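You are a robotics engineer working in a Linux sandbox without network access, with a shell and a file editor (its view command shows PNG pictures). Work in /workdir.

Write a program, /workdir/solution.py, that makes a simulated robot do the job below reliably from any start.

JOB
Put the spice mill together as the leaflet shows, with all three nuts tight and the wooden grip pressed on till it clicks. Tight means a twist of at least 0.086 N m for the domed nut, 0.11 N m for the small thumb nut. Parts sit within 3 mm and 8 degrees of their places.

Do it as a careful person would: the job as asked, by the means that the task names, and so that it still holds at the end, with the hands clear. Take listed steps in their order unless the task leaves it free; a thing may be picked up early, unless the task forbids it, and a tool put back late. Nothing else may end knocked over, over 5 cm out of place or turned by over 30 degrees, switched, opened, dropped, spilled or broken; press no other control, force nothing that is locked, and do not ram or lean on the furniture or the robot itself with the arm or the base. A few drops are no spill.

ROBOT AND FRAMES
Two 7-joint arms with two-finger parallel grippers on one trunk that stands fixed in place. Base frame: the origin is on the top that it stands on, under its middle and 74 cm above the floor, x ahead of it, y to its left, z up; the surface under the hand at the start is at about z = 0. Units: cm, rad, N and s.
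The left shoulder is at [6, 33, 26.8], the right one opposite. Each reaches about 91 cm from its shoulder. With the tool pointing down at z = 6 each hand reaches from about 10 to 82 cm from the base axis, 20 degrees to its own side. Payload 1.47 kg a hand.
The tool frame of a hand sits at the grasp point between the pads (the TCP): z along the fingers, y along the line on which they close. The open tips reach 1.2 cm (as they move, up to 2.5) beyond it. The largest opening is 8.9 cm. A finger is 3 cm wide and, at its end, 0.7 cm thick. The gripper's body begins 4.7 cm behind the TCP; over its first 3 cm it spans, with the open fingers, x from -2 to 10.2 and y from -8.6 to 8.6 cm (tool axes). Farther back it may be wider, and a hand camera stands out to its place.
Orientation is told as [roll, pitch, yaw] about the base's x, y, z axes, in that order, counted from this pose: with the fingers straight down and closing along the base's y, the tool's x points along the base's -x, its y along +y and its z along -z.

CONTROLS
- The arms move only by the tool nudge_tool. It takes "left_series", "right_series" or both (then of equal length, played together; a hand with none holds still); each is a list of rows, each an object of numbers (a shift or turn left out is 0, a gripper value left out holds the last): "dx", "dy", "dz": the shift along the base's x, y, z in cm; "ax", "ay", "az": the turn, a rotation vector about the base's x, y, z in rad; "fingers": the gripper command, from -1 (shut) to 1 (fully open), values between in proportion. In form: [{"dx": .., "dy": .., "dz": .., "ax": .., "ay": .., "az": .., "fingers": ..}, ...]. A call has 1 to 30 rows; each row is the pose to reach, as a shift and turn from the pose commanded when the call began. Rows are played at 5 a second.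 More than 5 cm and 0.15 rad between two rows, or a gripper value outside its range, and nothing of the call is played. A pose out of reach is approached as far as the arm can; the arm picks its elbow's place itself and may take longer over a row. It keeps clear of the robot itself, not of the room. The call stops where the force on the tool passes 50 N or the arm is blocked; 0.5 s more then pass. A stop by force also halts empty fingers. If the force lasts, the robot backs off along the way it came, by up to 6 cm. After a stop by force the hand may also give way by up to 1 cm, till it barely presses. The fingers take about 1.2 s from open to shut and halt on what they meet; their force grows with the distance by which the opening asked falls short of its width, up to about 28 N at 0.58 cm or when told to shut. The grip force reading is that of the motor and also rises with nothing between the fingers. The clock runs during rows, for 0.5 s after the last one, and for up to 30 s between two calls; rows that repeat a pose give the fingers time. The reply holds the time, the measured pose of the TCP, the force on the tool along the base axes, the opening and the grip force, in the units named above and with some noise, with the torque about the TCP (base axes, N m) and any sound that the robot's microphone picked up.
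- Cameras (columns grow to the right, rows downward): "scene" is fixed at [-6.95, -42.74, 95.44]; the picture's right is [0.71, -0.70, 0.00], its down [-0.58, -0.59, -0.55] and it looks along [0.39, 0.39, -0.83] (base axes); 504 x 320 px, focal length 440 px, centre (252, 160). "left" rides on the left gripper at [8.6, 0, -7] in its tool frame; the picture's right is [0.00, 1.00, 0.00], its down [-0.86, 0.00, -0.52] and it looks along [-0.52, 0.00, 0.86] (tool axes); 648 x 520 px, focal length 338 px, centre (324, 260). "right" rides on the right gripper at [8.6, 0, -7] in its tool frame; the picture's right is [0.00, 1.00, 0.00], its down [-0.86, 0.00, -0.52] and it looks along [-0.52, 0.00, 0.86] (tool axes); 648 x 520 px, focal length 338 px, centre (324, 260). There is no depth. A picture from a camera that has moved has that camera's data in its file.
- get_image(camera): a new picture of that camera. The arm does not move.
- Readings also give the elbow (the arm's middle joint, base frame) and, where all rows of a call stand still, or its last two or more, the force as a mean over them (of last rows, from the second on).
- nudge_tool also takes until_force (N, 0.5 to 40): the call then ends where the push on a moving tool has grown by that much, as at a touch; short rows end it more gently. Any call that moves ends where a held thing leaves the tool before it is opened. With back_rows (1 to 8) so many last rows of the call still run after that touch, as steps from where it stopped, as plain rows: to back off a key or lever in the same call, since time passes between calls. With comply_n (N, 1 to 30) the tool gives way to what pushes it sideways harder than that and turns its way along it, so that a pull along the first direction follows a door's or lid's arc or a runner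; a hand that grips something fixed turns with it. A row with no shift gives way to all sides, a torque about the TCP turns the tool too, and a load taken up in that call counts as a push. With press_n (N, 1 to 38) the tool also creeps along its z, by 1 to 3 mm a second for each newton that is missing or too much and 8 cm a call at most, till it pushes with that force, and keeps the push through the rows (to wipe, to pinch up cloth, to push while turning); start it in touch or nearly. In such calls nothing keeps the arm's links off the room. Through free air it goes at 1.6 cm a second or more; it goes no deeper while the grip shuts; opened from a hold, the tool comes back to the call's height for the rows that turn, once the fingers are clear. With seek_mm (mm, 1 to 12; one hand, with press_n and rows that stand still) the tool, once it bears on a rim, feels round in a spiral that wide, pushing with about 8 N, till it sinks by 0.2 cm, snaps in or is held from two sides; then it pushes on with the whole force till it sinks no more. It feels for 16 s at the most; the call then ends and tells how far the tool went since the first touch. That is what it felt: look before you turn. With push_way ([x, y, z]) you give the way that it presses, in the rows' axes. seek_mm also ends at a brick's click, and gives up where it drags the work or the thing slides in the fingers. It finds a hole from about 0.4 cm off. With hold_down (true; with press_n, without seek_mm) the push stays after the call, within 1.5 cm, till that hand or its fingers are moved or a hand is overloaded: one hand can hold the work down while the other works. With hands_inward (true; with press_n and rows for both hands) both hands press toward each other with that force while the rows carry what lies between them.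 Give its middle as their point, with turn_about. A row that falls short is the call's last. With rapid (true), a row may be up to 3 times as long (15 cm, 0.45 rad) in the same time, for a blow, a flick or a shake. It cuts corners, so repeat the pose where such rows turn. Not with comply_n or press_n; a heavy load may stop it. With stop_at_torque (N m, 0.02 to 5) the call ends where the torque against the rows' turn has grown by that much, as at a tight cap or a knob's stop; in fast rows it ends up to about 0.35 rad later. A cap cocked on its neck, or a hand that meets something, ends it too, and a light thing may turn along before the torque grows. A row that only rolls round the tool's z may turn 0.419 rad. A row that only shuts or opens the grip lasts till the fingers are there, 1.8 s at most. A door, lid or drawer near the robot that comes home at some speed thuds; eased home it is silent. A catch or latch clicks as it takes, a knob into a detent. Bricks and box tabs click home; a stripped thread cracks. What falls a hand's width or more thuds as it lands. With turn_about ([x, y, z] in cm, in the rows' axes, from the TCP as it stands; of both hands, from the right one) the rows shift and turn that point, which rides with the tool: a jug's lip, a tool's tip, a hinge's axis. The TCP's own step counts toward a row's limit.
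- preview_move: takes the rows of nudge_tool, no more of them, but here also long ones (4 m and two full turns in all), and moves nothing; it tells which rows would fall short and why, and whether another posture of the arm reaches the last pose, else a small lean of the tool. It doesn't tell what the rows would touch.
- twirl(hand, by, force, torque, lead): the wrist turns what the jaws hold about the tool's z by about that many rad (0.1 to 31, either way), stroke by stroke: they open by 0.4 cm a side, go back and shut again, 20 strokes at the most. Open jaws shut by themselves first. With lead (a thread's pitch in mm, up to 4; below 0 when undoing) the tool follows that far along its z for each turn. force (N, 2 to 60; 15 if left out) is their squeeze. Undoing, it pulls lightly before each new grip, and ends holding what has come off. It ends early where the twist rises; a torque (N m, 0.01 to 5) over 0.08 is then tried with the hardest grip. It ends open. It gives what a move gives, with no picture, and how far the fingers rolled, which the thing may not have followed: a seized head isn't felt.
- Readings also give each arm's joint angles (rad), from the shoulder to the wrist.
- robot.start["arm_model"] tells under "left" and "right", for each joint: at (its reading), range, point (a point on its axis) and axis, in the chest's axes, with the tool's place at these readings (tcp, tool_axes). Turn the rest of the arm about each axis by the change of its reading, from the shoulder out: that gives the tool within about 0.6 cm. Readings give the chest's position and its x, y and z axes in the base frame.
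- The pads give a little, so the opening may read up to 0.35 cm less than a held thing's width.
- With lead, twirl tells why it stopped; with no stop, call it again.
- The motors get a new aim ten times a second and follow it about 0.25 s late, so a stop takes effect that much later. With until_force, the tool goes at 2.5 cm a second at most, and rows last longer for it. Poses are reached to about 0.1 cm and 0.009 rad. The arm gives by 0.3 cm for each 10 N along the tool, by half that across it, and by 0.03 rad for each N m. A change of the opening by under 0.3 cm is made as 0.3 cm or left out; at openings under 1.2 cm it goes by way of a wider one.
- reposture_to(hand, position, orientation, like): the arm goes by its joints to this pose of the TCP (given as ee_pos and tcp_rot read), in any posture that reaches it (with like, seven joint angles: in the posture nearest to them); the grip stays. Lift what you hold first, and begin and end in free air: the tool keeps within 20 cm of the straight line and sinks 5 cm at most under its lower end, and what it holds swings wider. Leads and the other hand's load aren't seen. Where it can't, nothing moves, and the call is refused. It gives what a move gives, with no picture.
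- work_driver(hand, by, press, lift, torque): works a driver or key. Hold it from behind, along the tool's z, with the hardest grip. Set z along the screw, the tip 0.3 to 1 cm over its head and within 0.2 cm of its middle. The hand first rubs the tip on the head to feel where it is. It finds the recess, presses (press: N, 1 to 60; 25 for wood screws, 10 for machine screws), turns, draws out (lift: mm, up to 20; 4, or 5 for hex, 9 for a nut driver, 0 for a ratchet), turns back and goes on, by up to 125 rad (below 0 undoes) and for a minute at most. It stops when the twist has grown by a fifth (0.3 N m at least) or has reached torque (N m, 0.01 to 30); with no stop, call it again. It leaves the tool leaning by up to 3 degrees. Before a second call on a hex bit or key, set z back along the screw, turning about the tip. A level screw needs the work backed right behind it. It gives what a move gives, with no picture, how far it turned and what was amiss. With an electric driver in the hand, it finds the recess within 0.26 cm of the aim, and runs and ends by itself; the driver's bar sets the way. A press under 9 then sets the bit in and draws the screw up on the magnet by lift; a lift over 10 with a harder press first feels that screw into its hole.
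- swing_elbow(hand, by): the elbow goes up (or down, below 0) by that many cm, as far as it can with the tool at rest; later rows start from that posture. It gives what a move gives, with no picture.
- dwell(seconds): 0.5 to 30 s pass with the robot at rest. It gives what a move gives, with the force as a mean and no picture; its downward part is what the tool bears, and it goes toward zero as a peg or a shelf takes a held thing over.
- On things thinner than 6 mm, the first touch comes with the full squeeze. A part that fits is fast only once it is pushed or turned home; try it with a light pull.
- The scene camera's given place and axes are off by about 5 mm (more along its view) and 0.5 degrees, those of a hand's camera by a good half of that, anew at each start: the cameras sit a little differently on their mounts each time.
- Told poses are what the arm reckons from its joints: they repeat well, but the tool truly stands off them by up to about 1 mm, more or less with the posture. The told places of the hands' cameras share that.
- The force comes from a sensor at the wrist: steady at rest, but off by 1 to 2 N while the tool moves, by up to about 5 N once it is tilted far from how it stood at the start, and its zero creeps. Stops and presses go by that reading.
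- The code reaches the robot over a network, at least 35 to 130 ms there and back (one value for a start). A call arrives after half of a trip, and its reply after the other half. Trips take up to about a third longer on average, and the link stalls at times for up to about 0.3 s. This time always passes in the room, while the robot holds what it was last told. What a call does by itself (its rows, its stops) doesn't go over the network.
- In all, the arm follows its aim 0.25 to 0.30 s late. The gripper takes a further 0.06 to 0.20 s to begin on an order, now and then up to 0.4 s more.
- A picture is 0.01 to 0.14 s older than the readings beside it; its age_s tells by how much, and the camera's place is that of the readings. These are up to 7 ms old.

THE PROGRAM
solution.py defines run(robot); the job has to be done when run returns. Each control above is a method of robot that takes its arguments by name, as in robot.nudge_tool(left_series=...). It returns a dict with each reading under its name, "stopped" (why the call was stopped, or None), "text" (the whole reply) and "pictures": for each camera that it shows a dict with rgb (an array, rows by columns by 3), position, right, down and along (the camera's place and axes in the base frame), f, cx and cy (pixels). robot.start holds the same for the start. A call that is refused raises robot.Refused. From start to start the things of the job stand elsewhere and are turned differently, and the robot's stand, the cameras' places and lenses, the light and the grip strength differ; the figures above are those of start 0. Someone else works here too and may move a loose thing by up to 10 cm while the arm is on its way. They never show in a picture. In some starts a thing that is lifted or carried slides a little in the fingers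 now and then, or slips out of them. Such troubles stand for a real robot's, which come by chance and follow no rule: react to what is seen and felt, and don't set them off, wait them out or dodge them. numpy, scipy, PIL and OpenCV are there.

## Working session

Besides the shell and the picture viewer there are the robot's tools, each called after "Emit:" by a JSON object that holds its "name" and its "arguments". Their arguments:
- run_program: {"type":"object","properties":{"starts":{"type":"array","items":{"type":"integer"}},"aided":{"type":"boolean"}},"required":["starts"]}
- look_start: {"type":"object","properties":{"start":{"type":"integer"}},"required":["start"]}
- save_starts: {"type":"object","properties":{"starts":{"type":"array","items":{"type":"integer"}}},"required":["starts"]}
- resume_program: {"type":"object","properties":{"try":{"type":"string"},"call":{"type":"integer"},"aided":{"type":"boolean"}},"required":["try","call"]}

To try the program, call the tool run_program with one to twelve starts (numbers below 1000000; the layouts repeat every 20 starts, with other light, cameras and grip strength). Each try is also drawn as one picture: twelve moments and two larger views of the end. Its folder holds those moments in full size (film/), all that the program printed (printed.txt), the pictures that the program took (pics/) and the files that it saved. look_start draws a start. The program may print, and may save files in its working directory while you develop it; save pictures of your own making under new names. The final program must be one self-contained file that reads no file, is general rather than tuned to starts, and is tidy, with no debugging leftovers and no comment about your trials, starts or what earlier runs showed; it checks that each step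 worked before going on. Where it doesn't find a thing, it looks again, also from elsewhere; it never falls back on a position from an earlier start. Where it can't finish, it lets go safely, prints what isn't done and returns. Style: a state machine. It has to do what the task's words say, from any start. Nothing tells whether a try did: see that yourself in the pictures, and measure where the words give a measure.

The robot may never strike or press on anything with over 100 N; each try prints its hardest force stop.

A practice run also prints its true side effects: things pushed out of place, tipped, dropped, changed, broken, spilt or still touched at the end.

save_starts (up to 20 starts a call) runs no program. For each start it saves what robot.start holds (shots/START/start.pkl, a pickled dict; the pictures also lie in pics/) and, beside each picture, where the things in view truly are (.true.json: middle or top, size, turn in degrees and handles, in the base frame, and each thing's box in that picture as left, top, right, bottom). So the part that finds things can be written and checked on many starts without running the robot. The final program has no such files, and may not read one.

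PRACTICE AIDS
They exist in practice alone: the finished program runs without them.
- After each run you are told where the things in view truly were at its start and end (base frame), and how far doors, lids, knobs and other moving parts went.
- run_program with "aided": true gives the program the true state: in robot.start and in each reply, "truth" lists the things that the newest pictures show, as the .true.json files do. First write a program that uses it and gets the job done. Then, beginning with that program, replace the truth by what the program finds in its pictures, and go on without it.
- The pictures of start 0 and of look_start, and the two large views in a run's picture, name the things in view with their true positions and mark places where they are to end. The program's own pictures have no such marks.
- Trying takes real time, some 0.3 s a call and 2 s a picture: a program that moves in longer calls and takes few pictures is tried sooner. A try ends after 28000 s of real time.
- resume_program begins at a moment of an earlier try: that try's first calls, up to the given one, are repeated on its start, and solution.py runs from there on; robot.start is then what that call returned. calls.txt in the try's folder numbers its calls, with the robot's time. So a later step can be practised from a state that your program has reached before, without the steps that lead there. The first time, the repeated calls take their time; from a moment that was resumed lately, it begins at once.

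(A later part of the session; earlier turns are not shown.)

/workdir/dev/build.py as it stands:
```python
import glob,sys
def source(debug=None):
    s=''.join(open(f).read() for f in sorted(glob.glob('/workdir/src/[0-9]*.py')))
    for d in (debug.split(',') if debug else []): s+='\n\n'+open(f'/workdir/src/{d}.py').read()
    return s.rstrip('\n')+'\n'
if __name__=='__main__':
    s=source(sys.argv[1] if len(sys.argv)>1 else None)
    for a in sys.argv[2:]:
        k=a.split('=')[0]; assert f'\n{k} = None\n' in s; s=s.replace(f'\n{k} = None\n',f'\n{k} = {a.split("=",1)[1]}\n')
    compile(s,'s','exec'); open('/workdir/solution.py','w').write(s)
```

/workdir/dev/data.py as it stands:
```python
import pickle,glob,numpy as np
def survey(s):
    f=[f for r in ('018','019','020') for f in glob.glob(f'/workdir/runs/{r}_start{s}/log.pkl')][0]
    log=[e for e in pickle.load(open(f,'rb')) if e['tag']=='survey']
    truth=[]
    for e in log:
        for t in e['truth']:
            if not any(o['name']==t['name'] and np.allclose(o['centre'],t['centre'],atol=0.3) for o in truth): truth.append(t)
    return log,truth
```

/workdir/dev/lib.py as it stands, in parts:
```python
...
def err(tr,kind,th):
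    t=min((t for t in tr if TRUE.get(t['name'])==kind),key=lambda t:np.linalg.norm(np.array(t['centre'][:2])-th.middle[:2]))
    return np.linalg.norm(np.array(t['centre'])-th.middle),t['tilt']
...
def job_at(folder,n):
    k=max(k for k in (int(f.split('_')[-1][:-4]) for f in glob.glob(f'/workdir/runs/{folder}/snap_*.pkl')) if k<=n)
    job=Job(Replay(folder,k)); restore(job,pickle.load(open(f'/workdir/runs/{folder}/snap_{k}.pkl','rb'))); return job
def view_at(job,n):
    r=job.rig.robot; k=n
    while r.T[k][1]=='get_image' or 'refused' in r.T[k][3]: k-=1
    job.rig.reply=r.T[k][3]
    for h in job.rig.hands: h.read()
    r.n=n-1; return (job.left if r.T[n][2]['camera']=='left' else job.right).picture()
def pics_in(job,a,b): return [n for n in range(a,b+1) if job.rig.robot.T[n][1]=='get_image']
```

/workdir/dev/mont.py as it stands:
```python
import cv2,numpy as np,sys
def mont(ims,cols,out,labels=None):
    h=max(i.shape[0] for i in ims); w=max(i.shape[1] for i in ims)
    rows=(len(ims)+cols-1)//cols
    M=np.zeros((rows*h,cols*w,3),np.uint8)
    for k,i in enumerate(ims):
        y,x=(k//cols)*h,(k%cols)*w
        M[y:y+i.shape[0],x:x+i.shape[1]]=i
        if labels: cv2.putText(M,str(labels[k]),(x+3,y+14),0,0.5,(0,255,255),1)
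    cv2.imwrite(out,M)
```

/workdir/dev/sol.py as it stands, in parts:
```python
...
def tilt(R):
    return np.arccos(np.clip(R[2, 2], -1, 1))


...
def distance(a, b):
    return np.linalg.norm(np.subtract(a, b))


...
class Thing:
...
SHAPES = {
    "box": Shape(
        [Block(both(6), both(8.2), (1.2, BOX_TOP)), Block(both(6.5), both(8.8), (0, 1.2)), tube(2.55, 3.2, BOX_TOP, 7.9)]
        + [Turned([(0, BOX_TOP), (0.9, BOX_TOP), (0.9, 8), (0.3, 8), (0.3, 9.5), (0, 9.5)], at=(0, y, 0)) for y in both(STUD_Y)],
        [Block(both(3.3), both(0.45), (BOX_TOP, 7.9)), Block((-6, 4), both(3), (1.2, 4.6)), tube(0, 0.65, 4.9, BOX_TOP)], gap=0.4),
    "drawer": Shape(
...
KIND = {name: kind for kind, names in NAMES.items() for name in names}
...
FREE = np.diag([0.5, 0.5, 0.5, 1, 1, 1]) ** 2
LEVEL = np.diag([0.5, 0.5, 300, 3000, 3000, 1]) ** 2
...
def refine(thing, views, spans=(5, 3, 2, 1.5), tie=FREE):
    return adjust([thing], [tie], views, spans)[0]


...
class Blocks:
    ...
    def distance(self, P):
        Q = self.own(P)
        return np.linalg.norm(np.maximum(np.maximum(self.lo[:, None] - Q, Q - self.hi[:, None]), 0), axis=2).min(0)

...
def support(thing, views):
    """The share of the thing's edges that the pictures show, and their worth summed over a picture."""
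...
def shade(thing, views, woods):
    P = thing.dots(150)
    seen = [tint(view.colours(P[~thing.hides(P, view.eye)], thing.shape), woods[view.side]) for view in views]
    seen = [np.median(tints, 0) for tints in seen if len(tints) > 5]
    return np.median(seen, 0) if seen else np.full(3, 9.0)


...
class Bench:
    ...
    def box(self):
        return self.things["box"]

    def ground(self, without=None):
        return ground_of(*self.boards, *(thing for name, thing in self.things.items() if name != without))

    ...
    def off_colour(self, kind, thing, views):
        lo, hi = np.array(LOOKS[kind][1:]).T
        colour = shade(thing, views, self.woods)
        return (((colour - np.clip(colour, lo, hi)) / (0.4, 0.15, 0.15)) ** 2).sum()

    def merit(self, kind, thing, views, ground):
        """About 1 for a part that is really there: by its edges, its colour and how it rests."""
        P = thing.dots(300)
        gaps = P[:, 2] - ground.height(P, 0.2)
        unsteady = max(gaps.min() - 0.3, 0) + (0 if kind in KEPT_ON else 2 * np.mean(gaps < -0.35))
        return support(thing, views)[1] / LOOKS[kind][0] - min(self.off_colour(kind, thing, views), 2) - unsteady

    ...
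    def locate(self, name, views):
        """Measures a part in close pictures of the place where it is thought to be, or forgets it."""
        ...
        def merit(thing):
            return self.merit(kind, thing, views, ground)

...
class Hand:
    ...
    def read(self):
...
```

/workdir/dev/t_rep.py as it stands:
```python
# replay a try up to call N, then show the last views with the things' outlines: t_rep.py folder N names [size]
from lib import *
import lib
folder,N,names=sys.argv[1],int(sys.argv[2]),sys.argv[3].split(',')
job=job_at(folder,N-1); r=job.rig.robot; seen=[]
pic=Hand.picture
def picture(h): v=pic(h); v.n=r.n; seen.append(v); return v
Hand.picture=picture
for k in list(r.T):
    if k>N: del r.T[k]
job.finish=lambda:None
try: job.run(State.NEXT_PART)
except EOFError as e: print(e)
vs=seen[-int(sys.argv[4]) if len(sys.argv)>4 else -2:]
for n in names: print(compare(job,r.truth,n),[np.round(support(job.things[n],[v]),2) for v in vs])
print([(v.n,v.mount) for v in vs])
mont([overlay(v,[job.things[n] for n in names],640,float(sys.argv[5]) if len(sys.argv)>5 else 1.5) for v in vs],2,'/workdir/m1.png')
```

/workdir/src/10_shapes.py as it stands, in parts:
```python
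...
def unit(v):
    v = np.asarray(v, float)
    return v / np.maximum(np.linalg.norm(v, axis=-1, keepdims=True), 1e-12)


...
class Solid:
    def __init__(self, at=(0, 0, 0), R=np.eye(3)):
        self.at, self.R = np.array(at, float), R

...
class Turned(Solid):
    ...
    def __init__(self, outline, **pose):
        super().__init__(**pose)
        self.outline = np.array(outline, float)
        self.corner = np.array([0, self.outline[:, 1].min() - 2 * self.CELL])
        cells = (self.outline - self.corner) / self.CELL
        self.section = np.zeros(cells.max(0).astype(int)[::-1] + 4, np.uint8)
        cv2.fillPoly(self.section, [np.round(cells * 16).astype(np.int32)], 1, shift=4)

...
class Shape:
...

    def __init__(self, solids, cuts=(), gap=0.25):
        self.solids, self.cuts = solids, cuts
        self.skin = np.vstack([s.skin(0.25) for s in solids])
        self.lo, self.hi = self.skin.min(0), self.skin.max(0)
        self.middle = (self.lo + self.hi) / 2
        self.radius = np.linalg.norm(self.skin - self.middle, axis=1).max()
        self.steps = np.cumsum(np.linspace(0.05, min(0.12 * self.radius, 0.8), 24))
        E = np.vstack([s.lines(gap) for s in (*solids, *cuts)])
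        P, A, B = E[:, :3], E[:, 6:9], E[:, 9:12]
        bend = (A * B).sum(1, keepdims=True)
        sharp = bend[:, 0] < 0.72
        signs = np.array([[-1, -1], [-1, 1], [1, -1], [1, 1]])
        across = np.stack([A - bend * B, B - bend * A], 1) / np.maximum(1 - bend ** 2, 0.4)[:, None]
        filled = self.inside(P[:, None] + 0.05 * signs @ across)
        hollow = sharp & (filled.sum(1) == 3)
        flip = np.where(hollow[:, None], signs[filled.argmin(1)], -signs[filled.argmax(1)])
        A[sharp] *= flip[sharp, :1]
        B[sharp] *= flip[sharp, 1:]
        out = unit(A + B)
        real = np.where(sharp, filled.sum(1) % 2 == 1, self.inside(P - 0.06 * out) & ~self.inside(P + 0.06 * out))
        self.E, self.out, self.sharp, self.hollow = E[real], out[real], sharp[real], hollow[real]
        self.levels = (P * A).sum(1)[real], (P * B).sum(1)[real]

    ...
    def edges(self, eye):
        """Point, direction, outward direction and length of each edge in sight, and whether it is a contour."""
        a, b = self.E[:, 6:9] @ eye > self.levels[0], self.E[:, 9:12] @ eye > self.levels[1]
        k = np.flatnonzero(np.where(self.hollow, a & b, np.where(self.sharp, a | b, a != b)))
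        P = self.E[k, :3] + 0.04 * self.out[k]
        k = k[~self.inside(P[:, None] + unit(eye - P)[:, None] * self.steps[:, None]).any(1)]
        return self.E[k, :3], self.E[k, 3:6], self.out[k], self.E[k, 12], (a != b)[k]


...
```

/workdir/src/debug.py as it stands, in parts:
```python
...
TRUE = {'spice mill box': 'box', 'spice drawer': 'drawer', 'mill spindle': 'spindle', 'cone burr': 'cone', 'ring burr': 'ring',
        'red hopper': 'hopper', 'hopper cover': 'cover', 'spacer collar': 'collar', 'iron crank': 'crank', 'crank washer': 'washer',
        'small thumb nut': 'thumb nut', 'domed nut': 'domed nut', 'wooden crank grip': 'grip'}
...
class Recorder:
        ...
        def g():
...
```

```bash
cd /workdir
cat > dev/t_close.py <<'E'
from lib import *
def close(s):
    folder=[f.split('/')[-1] for f in glob.glob(f'/workdir/runs/02[23]_start{s}')][0]
    job=job_at(folder,999); idx=pickle.load(open(f'/workdir/runs/{folder}/index.pkl','rb'))
    truth=[]
    for e in job.rig.robot.T.values():
        for t in e[3].get('truth') or []:
            if not any(o['name']==t['name'] and np.allclose(o['centre'],t['centre'],atol=0.3) for o in truth): truth.append(t)
    return job,{n:[view_at(job,k) for k in pics_in(job,*ab)] for n,ab in idx.items()},truth
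ALL=[0,1,2,3,4,5,7,*range(9,20)]
if __name__=='__main__':
  for s in map(int,sys.argv[1:]):
    job,V,tr=close(s); B=job.bench; out=[]
    for n,vs in V.items():
        if n=='box': continue
        k=KIND[n]; g0=job.things[n]; ok=B.locate(n,vs); th=job.things.pop(n,None) or refine(g0,vs); g=B.ground(); e,tt=err(tr,k,th)
        print(s,n,int(ok),f'e {e:.2f} t {np.degrees(tilt(th.R)):.0f}/{tt} m {B.merit(k,th,vs,g):.2f} sup',np.round(support(th,vs),2),'col',shade(th,vs,B.woods),f'{B.off_colour(k,th,vs):.2f}',len(vs)); job.things[n]=th
    pickle.dump(({n:(t.R,t.t) for n,t in B.things.items()},[(t.R,t.t) for t in B.boards]),open(f'/tmp/bench{s}.pkl','wb'))
E
export OMP_NUM_THREADS=1 OPENBLAS_NUM_THREADS=1; python dev/t_close.py 0 1 2 3 4 5 7 9 10 > /tmp/c1.txt & python dev/t_close.py 11 12 13 14 15 16 17 18 19 > /tmp/c2.txt; wait; cat /tmp/c1.txt /tmp/c2.txt > /tmp/c.txt; python - <<'E'
import re,numpy as np,collections
D=collections.defaultdict(list)
for l in open('/tmp/c.txt'):
    m=re.match(r'(\d+) (.+) (\d) e (\S+) t (\d+)/(\d+) m (\S+) sup \[(.*)\] col \[(.*)\] (\S+) (\d)',l); g=m.groups()
    k=g[1].replace('left ','').replace('right ',''); row=[float(g[3]),float(g[6]),*map(float,g[7].split()),*map(float,g[8].split())]; D[k].append(row)
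    if g[2]=='0' or float(g[3])>0.27 or abs(int(g[4])-int(g[5]))>5: print(l.strip())
np.set_printoptions(precision=2,suppress=True,linewidth=200)
for k,v in D.items(): v=np.array(v); print(k,len(v),v.min(0),np.median(v,0),v.max(0))
E
```

```text
1 hopper 0 e 0.16 t 1/0 m -0.25 sup [ 0.76 35.23] col [-1.56  0.94 -0.23] 1.18 3
1 drawer 1 e 1.74 t 1/0 m 0.86 sup [ 0.61 17.97] col [-0.43 -0.01  0.09] 0.00 3
1 crank 1 e 0.30 t 10/9 m 0.93 sup [ 0.72 13.89] col [-0.91 -0.14 -0.26] 0.00 3
2 hopper 0 e 0.05 t 0/0 m 0.43 sup [ 0.78 38.23] col [-1.42  0.93 -0.2 ] 0.58 3
2 collar 1 e 0.15 t 40/27 m 0.68 sup [0.62 4.08] col [-1.46 -0.11 -0.28] 0.00 3
3 hopper 0 e 0.11 t 0/0 m 0.00 sup [ 0.77 34.45] col [-1.51  0.93 -0.23] 0.90 3
3 domed nut 1 e 0.14 t 15/25 m 0.73 sup [0.63 3.99] col [-1.01  0.16  0.66] 0.00 3
4 hopper 0 e 0.13 t 0/0 m 0.11 sup [ 0.79 39.19] col [-1.53  0.92 -0.21] 0.92 3
5 hopper 0 e 0.21 t 0/0 m -0.27 sup [ 0.75 34.97] col [-1.28  1.01 -0.23] 1.19 3
5 right thumb nut 0 e 0.16 t 65/67 m 0.06 sup [0.64 3.48] col [-1.26  0.3   0.48] 0.94 3
7 crank 1 e 1.70 t 177/0 m 0.82 sup [ 0.76 13.02] col [-0.94 -0.13 -0.3 ] 0.00 3
9 hopper 0 e 0.17 t 1/0 m -0.06 sup [ 0.76 36.56] col [-1.43  0.97 -0.24] 1.02 3
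11 hopper 0 e 0.07 t 0/0 m 0.14 sup [ 0.74 33.52] col [-1.48  0.92 -0.22] 0.74 3
12 hopper 0 e 0.16 t 0/0 m 0.16 sup [ 0.76 35.59] col [-1.48  0.93 -0.23] 0.78 3
12 right thumb nut 0 e 62.62 t 111/0 m -0.03 sup [ 0.29 -0.09] col [-0.18 -0.18 -0.23] 0.00 3
12 domed nut 1 e 0.31 t 2/0 m 1.00 sup [0.79 5.52] col [-0.91 -0.04  0.63] 0.00 3
12 crank 1 e 0.29 t 10/13 m 0.88 sup [ 0.73 14.21] col [-1.3  -0.13 -0.24] 0.07 3
13 hopper 0 e 0.19 t 0/0 m 0.14 sup [ 0.77 37.89] col [-1.42  0.96 -0.23] 0.85 3
14 left thumb nut 0 e 0.11 t 177/180 m 0.42 sup [0.68 4.28] col [-1.23  0.3   0.72] 0.80 3
15 hopper 0 e 0.16 t 0/0 m -1.08 sup [ 0.76 34.82] col [-1.67  1.02 -0.22] 2.64 3
15 drawer 1 e 1.69 t 0/0 m 0.84 sup [ 0.61 17.65] col [-0.38 -0.01  0.13] 0.00 3
16 hopper 0 e 0.12 t 0/0 m -0.21 sup [ 0.78 36.68] col [-1.63  0.87 -0.21] 1.18 3
16 crank 1 e 0.30 t 18/18 m 0.79 sup [ 0.66 11.79] col [-1.07 -0.18 -0.28] 0.00 3
16 washer 1 e 0.47 t 3/0 m 0.81 sup [0.65 2.83] col [ 0.45 -0.25 -0.32] 0.00 3
16 domed nut 1 e 0.33 t 5/0 m 0.78 sup [0.68 4.31] col [-0.81 -0.05  0.64] 0.00 3
16 collar 1 e 0.44 t 2/0 m 0.64 sup [0.62 3.93] col [-1.02 -0.31 -0.29] 0.00 3
16 right thumb nut 1 e 0.41 t 1/0 m 1.38 sup [0.78 4.84] col [-0.61 -0.05  0.59] 0.00 3
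16 cover 1 e 0.36 t 1/0 m 0.97 sup [ 0.69 12.56] col [ 0.01 -0.2  -0.25] 0.00 3
16 grip 1 e 0.41 t 83/90 m 0.83 sup [0.5  2.08] col [ 0.07 -0.03  0.08] 0.00 3
16 left thumb nut 1 e 0.34 t 3/0 m 0.74 sup [0.56 2.63] col [-0.94  0.16  0.59] 0.01 3
17 hopper 0 e 0.17 t 0/0 m -0.03 sup [ 0.78 37.77] col [-1.51  0.95 -0.19] 1.02 3
17 collar 0 e 0.10 t 34/33 m 0.38 sup [0.73 4.29] col [-1.83 -0.01 -0.17] 0.33 3
18 hopper 1 e 0.13 t 6/0 m 0.68 sup [ 0.64 26.25] col [-1.23  0.86 -0.24] 0.01 3
19 hopper 0 e 0.23 t 0/0 m 0.21 sup [ 0.75 35.9 ] col [-1.54  0.87 -0.23] 0.73 3
19 cone 1 e 0.30 t 1/0 m 1.13 sup [0.75 5.66] col [-0.45 -0.39 -0.31] 0.00 3
19 washer 1 e 0.38 t 1/0 m 0.98 sup [0.71 3.43] col [ 0.19 -0.24 -0.29] 0.00 3
19 grip 1 e 0.38 t 89/90 m 0.87 sup [0.55 2.17] col [ 0.16 -0.1   0.01] 0.00 3
19 domed nut 1 e 0.29 t 3/0 m 0.93 sup [0.77 5.13] col [-0.87 -0.05  0.61] 0.00 3
19 left thumb nut 1 e 0.34 t 2/0 m 0.72 sup [0.56 2.55] col [-0.42  0.04  0.58] 0.00 3
19 cover 1 e 0.33 t 0/0 m 1.21 sup [ 0.79 15.68] col [-0.08 -0.23 -0.26] 0.00 3
19 right thumb nut 1 e 0.34 t 2/0 m 1.08 sup [0.68 3.78] col [-0.77  0.1   0.56] 0.00 3
19 collar 1 e 0.36 t 1/0 m 0.72 sup [0.74 5.42] col [-1.52 -0.21 -0.28] 0.00 3
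ring 18 [ 0.02  0.6   0.49  5.41 -0.66 -0.41 -0.28] [ 0.1   0.94  0.59  8.56 -0.43 -0.36 -0.25] [ 0.23  1.1   0.65  9.91 -0.24 -0.07 -0.12]
hopper 18 [ 0.05 -1.08  0.64 26.25 -1.67  0.81 -0.25] [ 0.16  0.14  0.76 35.41 -1.46  0.93 -0.23] [ 0.23  0.85  0.81 39.96 -1.05  1.02 -0.19]
cone 18 [ 0.03  0.85  0.63  4.3  -0.7  -0.39 -0.32] [ 0.15  1.07  0.72  5.39 -0.48 -0.35 -0.29] [ 0.3   1.15  0.75  5.73 -0.31 -0.16 -0.23]
drawer 18 [ 0.01  0.72  0.59 15.21 -0.54 -0.03  0.09] [ 0.12  0.88  0.65 18.44 -0.36  0.02  0.15] [ 1.74  0.97  0.69 20.41 -0.09  0.06  0.2 ]
spindle 18 [ 0.07  0.99  0.61  4.46 -0.23 -0.32 -0.25] [ 0.11  1.25  0.68  5.62 -0.16 -0.28 -0.23] [ 0.24  1.4   0.72  6.3  -0.04 -0.19 -0.19]
washer 18 [ 0.07  0.56  0.53  1.97  0.07 -0.32 -0.44] [ 0.11  0.98  0.7   3.42  0.37 -0.25 -0.35] [ 0.47  1.13  0.76  3.95  0.54 -0.2  -0.25]
domed nut 18 [ 0.02  0.55  0.58  3.03 -1.09 -0.05  0.61] [ 0.12  0.83  0.71  4.55 -0.91  0.01  0.68] [ 0.33  1.    0.79  5.52 -0.7   0.2   0.8 ]
collar 17 [ 0.02  0.38  0.62  3.93 -1.83 -0.32 -0.3 ] [ 0.12  0.9   0.73  5.47 -1.46 -0.16 -0.28] [ 0.44  1.2   0.88  7.24 -0.92 -0.01 -0.17]
thumb nut 34 [ 0.03 -0.03  0.29 -0.09 -1.26 -0.18 -0.23] [ 0.11  1.1   0.69  3.97 -0.69  0.11  0.58] [62.62  1.39  0.79  4.85 -0.05  0.3   0.72]
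crank 18 [ 0.03  0.76  0.66 11.4  -1.3  -0.31 -0.33] [ 0.14  0.96  0.76 14.54 -0.98 -0.18 -0.28] [ 1.7   1.2   0.84 18.07 -0.76 -0.11 -0.24]
cover 18 [ 0.02  0.7   0.65 11.59 -0.47 -0.23 -0.29] [ 0.1   1.23  0.79 16.05 -0.04 -0.2  -0.27] [ 0.36  1.37  0.85 17.81  0.13 -0.12 -0.11]
grip 18 [ 0.07  0.43  0.49  1.73 -0.42 -0.1   0.  ] [ 0.15  0.93  0.57  2.59 -0.1   0.    0.11] [0.41 1.57 0.7  3.92 0.16 0.1  0.18]
```

```bash
cd /workdir && cat > dev/t_mount.py <<'E'
from t_close import *
for s in map(int,sys.argv[1:]):
    job,V,tr=close(s); B=job.bench
    th,_=pickle.load(open(f'/tmp/bench{s}.pkl','rb'))
    def e(k,t):
        o=min((o for o in tr if TRUE.get(o['name'])==k),key=lambda o:distance(o['centre'],t.middle)); return t.middle-o['centre']
    names=[n for n in V if n not in('box','drawer','crank') and n in th]
    things={n:Thing(SHAPES[KIND[n]],*th[n]) for n in names}; names=[n for n in names if np.linalg.norm(e(KIND[n],things[n]))<.8]
    line=f'{s} box {e("box",B.box)}'
    for side,h in zip(('left','right'),job.rig.hands):
        ns=[n for n in names if V[n][0].side==side]
        E=np.array([e(KIND[n],refine(things[n],V[n])) for n in ns])
        m=h.mount*[1,1,1,100,100,100]
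        line+=f'\n   {side} f {V[ns[0]][0].f:.1f} mount {m} err {E.mean(0)} sd {E.std(0)}'
    print(line)
E
export OMP_NUM_THREADS=1 OPENBLAS_NUM_THREADS=1; python dev/t_mount.py 0 1 2 3 12 15 16 19
```

```text
0 box [ 0.02 -0.12 -0.05]
   left f 337.6 mount [ 0.07 -0.09 -0.14 -0.08  0.29  0.23] err [ 0.06 -0.12  0.08] sd [0.03 0.05 0.04]
   right f 337.6 mount [ 0.33  0.17  0.37 -0.36  0.02  0.38] err [ 0.01 -0.04 -0.04] sd [0.03 0.02 0.04]
1 box [-0.15 -0.17 -0.05]
   left f 337.6 mount [ 0.1  -0.18 -0.17 -0.03 -0.38 -0.44] err [-0.05 -0.12 -0.01] sd [0.03 0.02 0.07]
   right f 337.6 mount [-0.41 -0.38  0.02 -0.42  0.4   0.24] err [-0.04  0.07 -0.1 ] sd [0.09 0.05 0.06]
2 box [-0.1  -0.02 -0.05]
   left f 337.6 mount [ 0.05 -0.23 -0.22 -0.95  0.08 -0.49] err [-0.01  0.03 -0.  ] sd [0.01 0.02 0.05]
   right f 337.6 mount [-0.26 -0.16 -0.    0.12  0.89  0.12] err [ 0.    0.05 -0.06] sd [0.07 0.03 0.04]
3 box [ 0.03  0.02 -0.04]
   left f 337.6 mount [ 0.14 -0.   -0.34  0.46  0.58 -0.49] err [0.01 0.01 0.06] sd [0.05 0.03 0.06]
   right f 337.6 mount [-0.02 -0.01  0.14  0.11  0.16 -0.13] err [-0.05  0.05  0.06] sd [0.08 0.07 0.06]
12 box [ 0.21 -0.19 -0.05]
   left f 337.6 mount [-0.19  0.12 -0.27 -0.48  0.27 -0.35] err [ 0.09 -0.01  0.11] sd [0.02 0.01 0.06]
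   right f 337.6 mount [-0.11  0.2  -0.17  0.34  0.22  0.59] err [-0.06  0.1   0.21] sd [0.04 0.04 0.03]
15 box [-0.04 -0.01 -0.05]
   left f 337.6 mount [-0.09 -0.12  0.01 -0.35  0.02 -0.34] err [-0.04  0.03  0.13] sd [0.02 0.01 0.05]
   right f 337.6 mount [ 0.19 -0.14 -0.11 -0.32 -0.15 -0.44] err [ 0.02 -0.07 -0.08] sd [0.02 0.02 0.04]
16 box [-0.05 -0.07 -0.05]
   left f 337.6 mount [ 0.28 -0.14 -0.47 -0.07 -0.29 -0.17] err [-0.01 -0.06  0.08] sd [0.01 0.01 0.06]
   right f 337.6 mount [-0.39 -0.51  0.04 -1.36  1.36  0.19] err [ 0.    0.26 -0.24] sd [0.15 0.08 0.07]
19 box [-0.06  0.17 -0.05]
   left f 337.6 mount [ 0.51 -0.04 -0.2   0.63 -0.93 -0.77] err [ 0.02 -0.01  0.21] sd [0.12 0.03 0.03]
   right f 337.6 mount [ 0.28 -0.33 -0.09 -1.32 -0.6  -0.69] err [ 0.1   0.04 -0.32] sd [0.06 0.05 0.03]
```

```bash
cd /workdir && python - <<'E'
s=open('src/10_shapes.py').read()
s=s.replace("def __init__(self, solids, cuts=(), gap=0.25):\n        self.solids, self.cuts = solids, cuts","def __init__(self, solids, cuts=(), gap=0.25, rounding=0.0):\n        self.solids, self.cuts, self.rounding = solids, cuts, rounding")
s=s.replace("""        return self.E[k, :3], self.E[k, 3:6], self.out[k], self.E[k, 12], (a != b)[k]
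""","""        E, out, contour = self.E[k], self.out[k], (a != b)[k]
        side = unit(np.cross(E[:, 3:6], eye - E[:, :3]))
        bulge = np.where(contour[:, None], side * np.sign((side * out).sum(1, keepdims=True)), out)
        inset = bulge - (E[:, 6:9] + E[:, 9:12]) / (1 + (E[:, 6:9] * E[:, 9:12]).sum(1, keepdims=True))
        return E[:, :3] + self.rounding * inset * (self.sharp & ~self.hollow)[k, None], E[:, 3:6], out, E[:, 12], contour
""")
open('src/10_shapes.py','w').write(s)
E
cat > dev/t_round.py <<'E'
from t_close import *
from collections import defaultdict
D=defaultdict(lambda:defaultdict(list))
for s in (0,2,3,4,9,13,14,17):
    job,V,tr=close(s); B=job.bench
    th,_=pickle.load(open(f'/tmp/bench{s}.pkl','rb'))
    for n in [*V,'board']:
        k=KIND.get(n,n)
        if n=='board': t=B.boards[0]; vs=V['hopper' if t.t[1]>B.box.t[1] else 'cover']
        elif n not in th: continue
        else: t=Thing(SHAPES[k],*th[n]); vs=V[n]
        for r in (0,.05,.1,.15,.2,.25,.3,.4):
            t.shape.rounding=r; f=refine(t,vs,(3,2,1.5),LEVEL if n in('box','board') else FREE); D[k][r].append(support(f,vs)[0])
        t.shape.rounding=0
for k,d in D.items(): print(k,np.round([100*np.mean(v) for v in d.values()],1))
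E
export OMP_NUM_THREADS=1 OPENBLAS_NUM_THREADS=1; python dev/t_round.py
```

```text
box [72.7 72.4 71.8 70.7 69.  66.9 64.8 61. ]
ring [59.3 59.9 60.2 59.7 58.7 56.8 55.6 54.7]
hopper [76.2 76.8 77.1 77.4 76.8 75.3 74.6 73.5]
cone [70.8 70.5 69.8 68.3 66.3 62.3 58.6 55.5]
drawer [65.3 67.3 68.8 69.9 70.4 70.6 70.7 70.7]
spindle [66.8 66.8 66.5 65.8 65.3 64.2 63.1 61.1]
washer [70.8 71.9 73.  74.5 75.1 75.  74.6 71.3]
domed nut [69.2 69.7 69.9 69.8 69.1 68.5 68.  65.8]
collar [75.  75.6 75.8 75.9 74.9 71.6 67.6 60.4]
thumb nut [69.3 69.7 69.5 68.1 64.5 59.6 55.8 52.8]
crank [77.1 77.6 77.9 77.9 77.1 75.6 73.9 71.1]
cover [79.4 79.3 79.2 78.9 78.3 76.8 73.9 68.8]
grip [56.1 56.4 56.4 56.4 56.3 56.4 56.3 55.9]
board [83.  84.6 84.1 82.3 78.9 74.1 69.6 62. ]
```

```bash
cd /workdir && ls && wc -l src/*.py dev/*.py && nproc && free -g
```

```text
dev
m1.png
m2.png
m3.png
pics
runs
shots
solution.py
src
start0
   270 src/10_shapes.py
    70 src/20_parts.py
   153 src/30_vision.py
   155 src/40_body.py
   171 src/50_search.py
   210 src/60_bench.py
   211 src/70_hands.py
   267 src/80_plans.py
   493 src/90_job.py
   140 src/debug.py
    17 src/gather.py
    44 dev/ba0.py
    46 dev/ba1.py
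    73 dev/base.py
    10 dev/build.py
    24 dev/cover.py
    32 dev/cover2.py
     9 dev/data.py
    36 dev/dims.py
    70 dev/exp.py
    46 dev/kin.py
    24 dev/layouts.py
    71 dev/lib.py
    10 dev/mont.py
    52 dev/run_a.py
    34 dev/run_b.py
    28 dev/run_c.py
    18 dev/run_d.py
    23 dev/run_e.py
    31 dev/run_lib.py
     5 dev/see.py
   177 dev/shape.py
  2000 dev/sol.py
    14 dev/t_bench.py
    25 dev/t_body.py
     4 dev/t_body2.py
    15 dev/t_cal.py
    18 dev/t_close.py
    31 dev/t_col.py
    10 dev/t_cone.py
    15 dev/t_d7.py
    28 dev/t_dims.py
    70 dev/t_dry.py
    25 dev/t_find.py
    28 dev/t_find2.py
    10 dev/t_label.py
     5 dev/t_lay.py
     9 dev/t_loc.py
    11 dev/t_miss.py
    15 dev/t_mount.py
    12 dev/t_noise.py
    13 dev/t_prof.py
    23 dev/t_rail.py
    17 dev/t_rep.py
    15 dev/t_round.py
    18 dev/t_stat.py
    14 dev/t_x.py
  5465 total
2
               total        used        free      shared  buff/cache   available
Mem:               3           0           3           0           0           3
Swap:              0           0           0
```

```bash
cd /workdir && cat src/0*.py src/10_shapes.py src/20_parts.py
```

```text
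from collections import Counter
from contextlib import suppress
from dataclasses import dataclass
from enum import Enum, auto
from functools import cached_property, lru_cache
from itertools import product

import cv2
import numpy as np
from scipy.linalg import block_diag

UP = np.array([0.0, 0.0, 1.0])


# ---------------------------------------------------------------- geometry (cm, rad)

def unit(v):
    v = np.asarray(v, float)
    return v / np.maximum(np.linalg.norm(v, axis=-1, keepdims=True), 1e-12)


def turn(vector):
    return cv2.Rodrigues(np.asarray(vector, float))[0]


def turn_vector(R):
    return cv2.Rodrigues(np.asarray(R, float))[0].ravel()


def about_y(angle):
    return turn([0, angle, 0])


def about_z(angle):
    return turn([0, 0, angle])


def wrap(angle, period=2 * np.pi):
    return (angle + period / 2) % period - period / 2


def heading(R):
    return np.arctan2(R[1, 0], R[0, 0])


def tilt(R):
    return np.arccos(np.clip(R[2, 2], -1, 1))


def swing(a, b):
    """The shortest rotation that takes direction a to direction b."""
    axis = np.cross(a, b)
    return turn(unit(axis) * np.arctan2(np.linalg.norm(axis), np.dot(a, b)))


def angle_between(A, B):
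    return np.linalg.norm(turn_vector(A @ B.T))


def distance(a, b):
    return np.linalg.norm(np.subtract(a, b))


def circle(count):
    return np.arange(count) * 2 * np.pi / count


def middles(lo, hi, gap):
    count = max(1, int(np.ceil((hi - lo) / gap)))
    return lo + (hi - lo) * (np.arange(count) + 0.5) / count, (hi - lo) / count


def crossing(P, ray, lo, hi):
    """Where rays enter and leave a block."""
    a, b = (lo - P) / (ray + 1e-9), (hi - P) / (ray + 1e-9)
    a, b = np.minimum(a, b), np.maximum(a, b)
    return np.maximum(np.maximum(a[..., 0], a[..., 1]), a[..., 2]), np.minimum(np.minimum(b[..., 0], b[..., 1]), b[..., 2])


# ---------------------------------------------------------------- shapes
# A line element is a row: point (3), direction (3), the normals on its two sides (3 + 3), length.

class Solid:
    def __init__(self, at=(0, 0, 0), R=np.eye(3)):
        self.at, self.R = np.array(at, float), R

    def inside(self, P):
        return self.holds((P - self.at) @ self.R)

    def lines(self, gap):
        E = self.own_lines(gap)
        E[:, :12] = (E[:, :12].reshape(-1, 3) @ self.R.T).reshape(-1, 12)
        E[:, :3] += self.at
        return E

    def skin(self, gap):
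        return self.own_skin(gap) @ self.R.T + self.at


class Turned(Solid):
    """A solid of revolution about z, given by its anticlockwise (r, z) outline."""
    CELL = 0.02

    def __init__(self, outline, **pose):
        super().__init__(**pose)
        self.outline = np.array(outline, float)
        self.corner = np.array([0, self.outline[:, 1].min() - 2 * self.CELL])
        cells = (self.outline - self.corner) / self.CELL
        self.section = np.zeros(cells.max(0).astype(int)[::-1] + 4, np.uint8)
        cv2.fillPoly(self.section, [np.round(cells * 16).astype(np.int32)], 1, shift=4)

    def holds(self, P):
        rows, columns = self.section.shape
        r = np.minimum(np.hypot(P[..., 0], P[..., 1]) / self.CELL + 0.5, columns - 1)
        z = np.clip((P[..., 2] - self.corner[1]) / self.CELL + 0.5, 0, rows - 1)
        return self.section[z.astype(int), r.astype(int)] > 0

    def own_lines(self, gap):
        def swept(rz, a):
            return np.c_[rz[0] * np.cos(a), rz[0] * np.sin(a), np.full(len(a), rz[1])]

        sides = np.roll(self.outline, -1, 0) - self.outline
        normals = unit(sides[:, ::-1] * [1, -1])
        rows = []
        for i, (point, side) in enumerate(zip(self.outline, sides)):
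            if point[0] > 0:
                a = circle(max(12, int(2 * np.pi * point[0] / gap)))
                rows.append(np.c_[swept(point, a), swept((1, 0), a + np.pi / 2), swept(normals[i - 1], a),
                                  swept(normals[i], a), np.full(len(a), a[1] * point[0])])
            if normals[i, 0] > 0.05:
                a = circle(40)
                places, length = middles(0, np.linalg.norm(side), gap)
                rows += [np.c_[swept(point + unit(side) * s, a), swept(unit(side), a), swept(normals[i], a - a[1] / 2),
                               swept(normals[i], a + a[1] / 2), np.full(len(a), length)] for s in places]
        return np.vstack(rows)

    def own_skin(self, gap):
        rings = []
        for a, b in zip(self.outline, np.roll(self.outline, -1, 0)):
            for r, z in np.linspace(a, b, int(np.linalg.norm(b - a) / gap) + 1, endpoint=False):
                angle = circle(int(2 * np.pi * r / gap) + 1)
                rings.append(np.c_[r * np.cos(angle), r * np.sin(angle), np.full(len(angle), z)])
        return np.vstack(rings)


class Block(Solid):
    def __init__(self, xs, ys, zs, **pose):
        super().__init__(**pose)
        self.lo, self.hi = np.sort(np.array([xs, ys, zs], float)).T

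    def holds(self, P):
        between = (P > self.lo) & (P < self.hi)
        return between[..., 0] & between[..., 1] & between[..., 2]

    def own_lines(self, gap):
        rows = []
        for i, j, k in ((0, 1, 2), (1, 2, 0), (2, 0, 1)):
            places, length = middles(self.lo[k], self.hi[k], gap)
            for a, sign_a in ((self.lo[i], -1), (self.hi[i], 1)):
                for b, sign_b in ((self.lo[j], -1), (self.hi[j], 1)):
                    E = np.zeros((len(places), 13))
                    E[:, [i, j, 3 + k, 6 + i, 9 + j, 12]] = a, b, 1, sign_a, sign_b, length
                    E[:, k] = places
                    rows.append(E)
        return np.vstack(rows)

    def own_skin(self, gap):
        axes = [np.linspace(a, b, int(np.ceil((b - a) / gap)) + 1) for a, b in zip(self.lo, self.hi)]
        P = np.stack(np.meshgrid(*axes), -1).reshape(-1, 3)
        return P[~self.holds(P)]


class Shape:
    """A union of solids less some cuts, with the edges that a camera can see of it."""

    def __init__(self, solids, cuts=(), gap=0.25, rounding=0.0):
        self.solids, self.cuts, self.rounding = solids, cuts, rounding
        self.skin = np.vstack([s.skin(0.25) for s in solids])
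        self.lo, self.hi = self.skin.min(0), self.skin.max(0)
        self.middle = (self.lo + self.hi) / 2
        self.radius = np.linalg.norm(self.skin - self.middle, axis=1).max()
        self.steps = np.cumsum(np.linspace(0.05, min(0.12 * self.radius, 0.8), 24))
        E = np.vstack([s.lines(gap) for s in (*solids, *cuts)])
        P, A, B = E[:, :3], E[:, 6:9], E[:, 9:12]
        bend = (A * B).sum(1, keepdims=True)
        sharp = bend[:, 0] < 0.72
        signs = np.array([[-1, -1], [-1, 1], [1, -1], [1, 1]])
        across = np.stack([A - bend * B, B - bend * A], 1) / np.maximum(1 - bend ** 2, 0.4)[:, None]
        filled = self.inside(P[:, None] + 0.05 * signs @ across)
        hollow = sharp & (filled.sum(1) == 3)
        flip = np.where(hollow[:, None], signs[filled.argmin(1)], -signs[filled.argmax(1)])
        A[sharp] *= flip[sharp, :1]
        B[sharp] *= flip[sharp, 1:]
        out = unit(A + B)
        real = np.where(sharp, filled.sum(1) % 2 == 1, self.inside(P - 0.06 * out) & ~self.inside(P + 0.06 * out))
        self.E, self.out, self.sharp, self.hollow = E[real], out[real], sharp[real], hollow[real]
        self.levels = (P * A).sum(1)[real], (P * B).sum(1)[real]

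    def inside(self, P):
        hit = np.zeros(P.shape[:-1], bool)
        for solid in self.solids:
            hit |= solid.inside(P)
        for cut in self.cuts:
            hit &= ~cut.inside(P)
        return hit

    def edges(self, eye):
        """Point, direction, outward direction and length of each edge in sight, and whether it is a contour."""
        a, b = self.E[:, 6:9] @ eye > self.levels[0], self.E[:, 9:12] @ eye > self.levels[1]
        k = np.flatnonzero(np.where(self.hollow, a & b, np.where(self.sharp, a | b, a != b)))
        P = self.E[k, :3] + 0.04 * self.out[k]
        k = k[~self.inside(P[:, None] + unit(eye - P)[:, None] * self.steps[:, None]).any(1)]
        E, out, contour = self.E[k], self.out[k], (a != b)[k]
        side = unit(np.cross(E[:, 3:6], eye - E[:, :3]))
        bulge = np.where(contour[:, None], side * np.sign((side * out).sum(1, keepdims=True)), out)
        inset = bulge - (E[:, 6:9] + E[:, 9:12]) / (1 + (E[:, 6:9] * E[:, 9:12]).sum(1, keepdims=True))
        return E[:, :3] + self.rounding * inset * (self.sharp & ~self.hollow)[k, None], E[:, 3:6], out, E[:, 12], contour


def tube(inner, outer, bottom, top, **pose):
    return Turned([(inner, bottom), (outer, bottom), (outer, top), (inner, top)], **pose)


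def both(half):
    return -half, half


class Thing:
    def __init__(self, shape, R, t):
        self.shape, self.R, self.t = shape, R, np.array(t, float)

    @property
    def middle(self):
        return self.at(self.shape.middle)

    @property
    def skin(self):
        return self.at(self.shape.skin)

    def dots(self, count):
        return self.at(self.shape.skin[::len(self.shape.skin) // count + 1])

    def at(self, P):
        return np.asarray(P) @ self.R.T + self.t

    def own(self, P):
        return (P - self.t) @ self.R

    def moved(self, shift=(0, 0, 0), R=np.eye(3)):
        """The thing turned about its middle and shifted."""
        return Thing(self.shape, R @ self.R, self.middle + shift - R @ self.R @ self.shape.middle)

    def placed(self, R, t):
        """The thing, so far given in a frame that stands at R and t, in the base frame."""
        return Thing(self.shape, R @ self.R, R @ self.t + t)

    def within(self, R, t):
        return Thing(self.shape, R.T @ self.R, (self.t - t) @ R)

    def hides(self, P, eye):
        Q = self.own(P)
        ray = unit(self.own(eye) - Q)
        enter, leave = crossing(Q, ray, self.shape.lo, self.shape.hi)
        near = np.maximum(enter, 0.15) < np.minimum(leave, distance(eye, P[0]))
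        if near.any():
            reach = np.linspace(np.maximum(enter[near], 0.15), leave[near], 22, axis=1)[:, 1:-1]
            near[near] = self.shape.inside(Q[near, None] + ray[near, None] * reach[..., None]).any(1)
        return near


# ---------------------------------------------------------------- the things of the job
# Each has its origin under its middle; the box's x points to its back.

BOARD_TOP, BOX_TOP, STUD_Y, SPINDLE_TOP, PIN_X = 0.8, 7.2, 6.8, 18.2, 8.55

SHAPES = {
    "box": Shape(
        [Block(both(6), both(8.2), (1.2, BOX_TOP)), Block(both(6.5), both(8.8), (0, 1.2)), tube(2.55, 3.2, BOX_TOP, 7.9)]
        + [Turned([(0, BOX_TOP), (0.9, BOX_TOP), (0.9, 8), (0.3, 8), (0.3, 9.5), (0, 9.5)], at=(0, y, 0)) for y in both(STUD_Y)],
        [Block(both(3.3), both(0.45), (BOX_TOP, 7.9)), Block((-6, 4), both(3), (1.2, 4.6)), tube(0, 0.65, 4.9, BOX_TOP)], gap=0.4),
    "drawer": Shape(
        [Block((-3.7, 5.5), both(2.8), (0, 3.2)),
         Turned([(0, 3.7), (0.35, 3.7), (0.35, 4.4), (0.8, 4.8), (0.8, 5.5), (0, 5.5)], at=(0, 0, 1.6), R=about_y(-np.pi / 2))],
        [Block((-3.25, 5.05), both(2.35), (0.45, 3.2))], gap=0.35),
    "spindle": Shape([tube(0, 0.6, 0, 11.25), Block(both(0.4), both(0.4), (11.25, 12.15)), tube(0, 0.3, 12.15, 13.3)]),
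    "cone": Shape([Turned([(0.62, 0), (1.55, 0), (1.55, 0.8), (1.03, 2), (0.62, 2)])]),
    "ring": Shape([tube(1.8, 2.4, 0, 2)] + [Block((s * 2.3, s * 3.1), both(0.28), (0, 0.65)) for s in both(1)]),
    "hopper": Shape(
        [Turned([(2.52, 0), (2.9, 0), (2.9, 1.1), (3.9, 5), (3.55, 5), (2.52, 1.1)]), tube(0.69, 1.08, 3.2, 4)]
        + [Block(both(1.11), (s * 2.7, s * 7.9), (0, 0.4)) for s in both(1)]
        + [Block(both(0.25), (s * 0.9, s * 3.3), (3.5, 4)) for s in both(1)],
        [tube(0, 0.38, 0, 0.4, at=(0, y, 0)) for y in both(STUD_Y)], gap=0.35),
    "thumb nut": Shape([Turned([(0.3, 0), (0.6, 0), (0.6, 1.04), (1.08, 1.04), (1.08, 2), (0.3, 2)])]),
    "cover": Shape([Turned([(0.69, 0), (3.45, 0), (3.45, 0.5), (3.9, 0.5), (3.9, 0.8), (1.18, 1.4), (1.18, 2.6), (0.69, 2.6)])], gap=0.35),
    "collar": Shape([tube(0.7, 1.3, 0, 1)]),
    "crank": Shape(
        [Block(both(1.1), both(1.1), (0, 1)), Block((1.1, 9.5), both(0.8), (0, 0.52)), tube(0, 0.25, 0.52, 2.4, at=(PIN_X, 0, 0))],
        [Block(both(0.45), both(0.45), (0, 1))]),
    "washer": Shape([tube(0.39, 1.15, 0, 0.3)]),
    "domed nut": Shape([Turned([(0.3, 0), (1.28, 0), (1.28, 1.05), (1.15, 1.05), (1.05, 1.5), (0.75, 1.95), (0.3, 2.2),
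                                (0, 2.2), (0, 1.2), (0.3, 1.2)])]),
    "grip": Shape([Turned([(0.27, 0), (0.8, 0), (1.28, 1.18), (1.28, 2.6), (0.98, 3.2), (0.39, 3.5), (0, 3.5), (0, 2), (0.27, 2)])]),
    "board": Shape([Block(both(14), both(11), (0, BOARD_TOP))], gap=0.6),
    "holder": Shape([tube(0.7, 1.54, 0, 3)]),
    "rails": Shape([Block(both(1.9), (s * 3.17, s * 3.83), (0, 0.85)) for s in both(1)]),
    "peg": Shape([tube(0, 0.8, -1, 0), tube(0, 0.28, 0, 0.7)]),
    "leaflet": Shape([Block((0, 0.3), both(21), (0, 32), R=about_y(0.6))], gap=1.0),
}

# What stands on each of the two boards, and the parts that are kept on it.
FITTINGS = [{"holder": (9, -7.2, BOARD_TOP)}, {"rails": (10, 2.5, BOARD_TOP), "peg": (-10, 7.5, 1.8)}]
KEPT_ON = {"spindle": "holder", "washer": "peg"}

# The small features that show how a nearly round part is turned, with the angle after which they repeat.
KEYS = {
    "spindle": (Shape([Block(both(0.4), both(0.4), (11.25, 12.15))], gap=0.12), np.pi / 2),
    "ring": (Shape([Block((s * 2.4, s * 3.1), both(0.28), (0, 0.65)) for s in both(1)], gap=0.12), np.pi),
}
ROUND = ("cone", "thumb nut", "cover", "collar", "washer", "domed nut", "grip")
SAME_WAY_UP = ("collar", "washer")

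# From the largest part to the least: the length of edge that it shows, then its lightness, redness and yellowness.
LOOKS = {
    "hopper": (38, (-1.2, -0.7), (0.35, 0.85), (-0.3, -0.1)),
    "drawer": (21, (-0.5, 0.1), (-0.15, 0.05), (-0.05, 0.25)),
    "cover": (13, (-0.4, 0.4), (-0.3, -0.1), (-0.38, -0.17)),
    "crank": (15, (-1.2, -0.3), (-0.4, 0), (-0.36, -0.15)),
    "spindle": (4.5, (-0.8, 0.4), (-0.4, -0.15), (-0.35, -0.1)),
    "washer": (3.5, (-0.5, 0.8), (-0.4, -0.1), (-0.4, -0.1)),
    "ring": (9, (-0.6, 0), (-0.4, -0.12), (-0.33, -0.1)),
    "cone": (5, (-0.6, 0.2), (-0.4, -0.12), (-0.36, -0.15)),
    "collar": (6, (-1.6, -0.5), (-0.3, 0.05), (-0.33, 0.03)),
    "domed nut": (5.5, (-1, -0.1), (-0.15, 0.2), (0.1, 0.8)),
    "thumb nut": (3.5, (-0.9, 0.5), (-0.25, 0.25), (-0.25, 0.8)),
    "grip": (2.5, (-0.2, 0.3), (-0.15, 0.03), (-0.05, 0.2)),
}
NAMES = {kind: ["left thumb nut", "right thumb nut"] if kind == "thumb nut" else [kind] for kind in LOOKS}
KIND = {name: kind for kind, names in NAMES.items() for name in names}

cat: 'src/0*.py': No such file or directory
```

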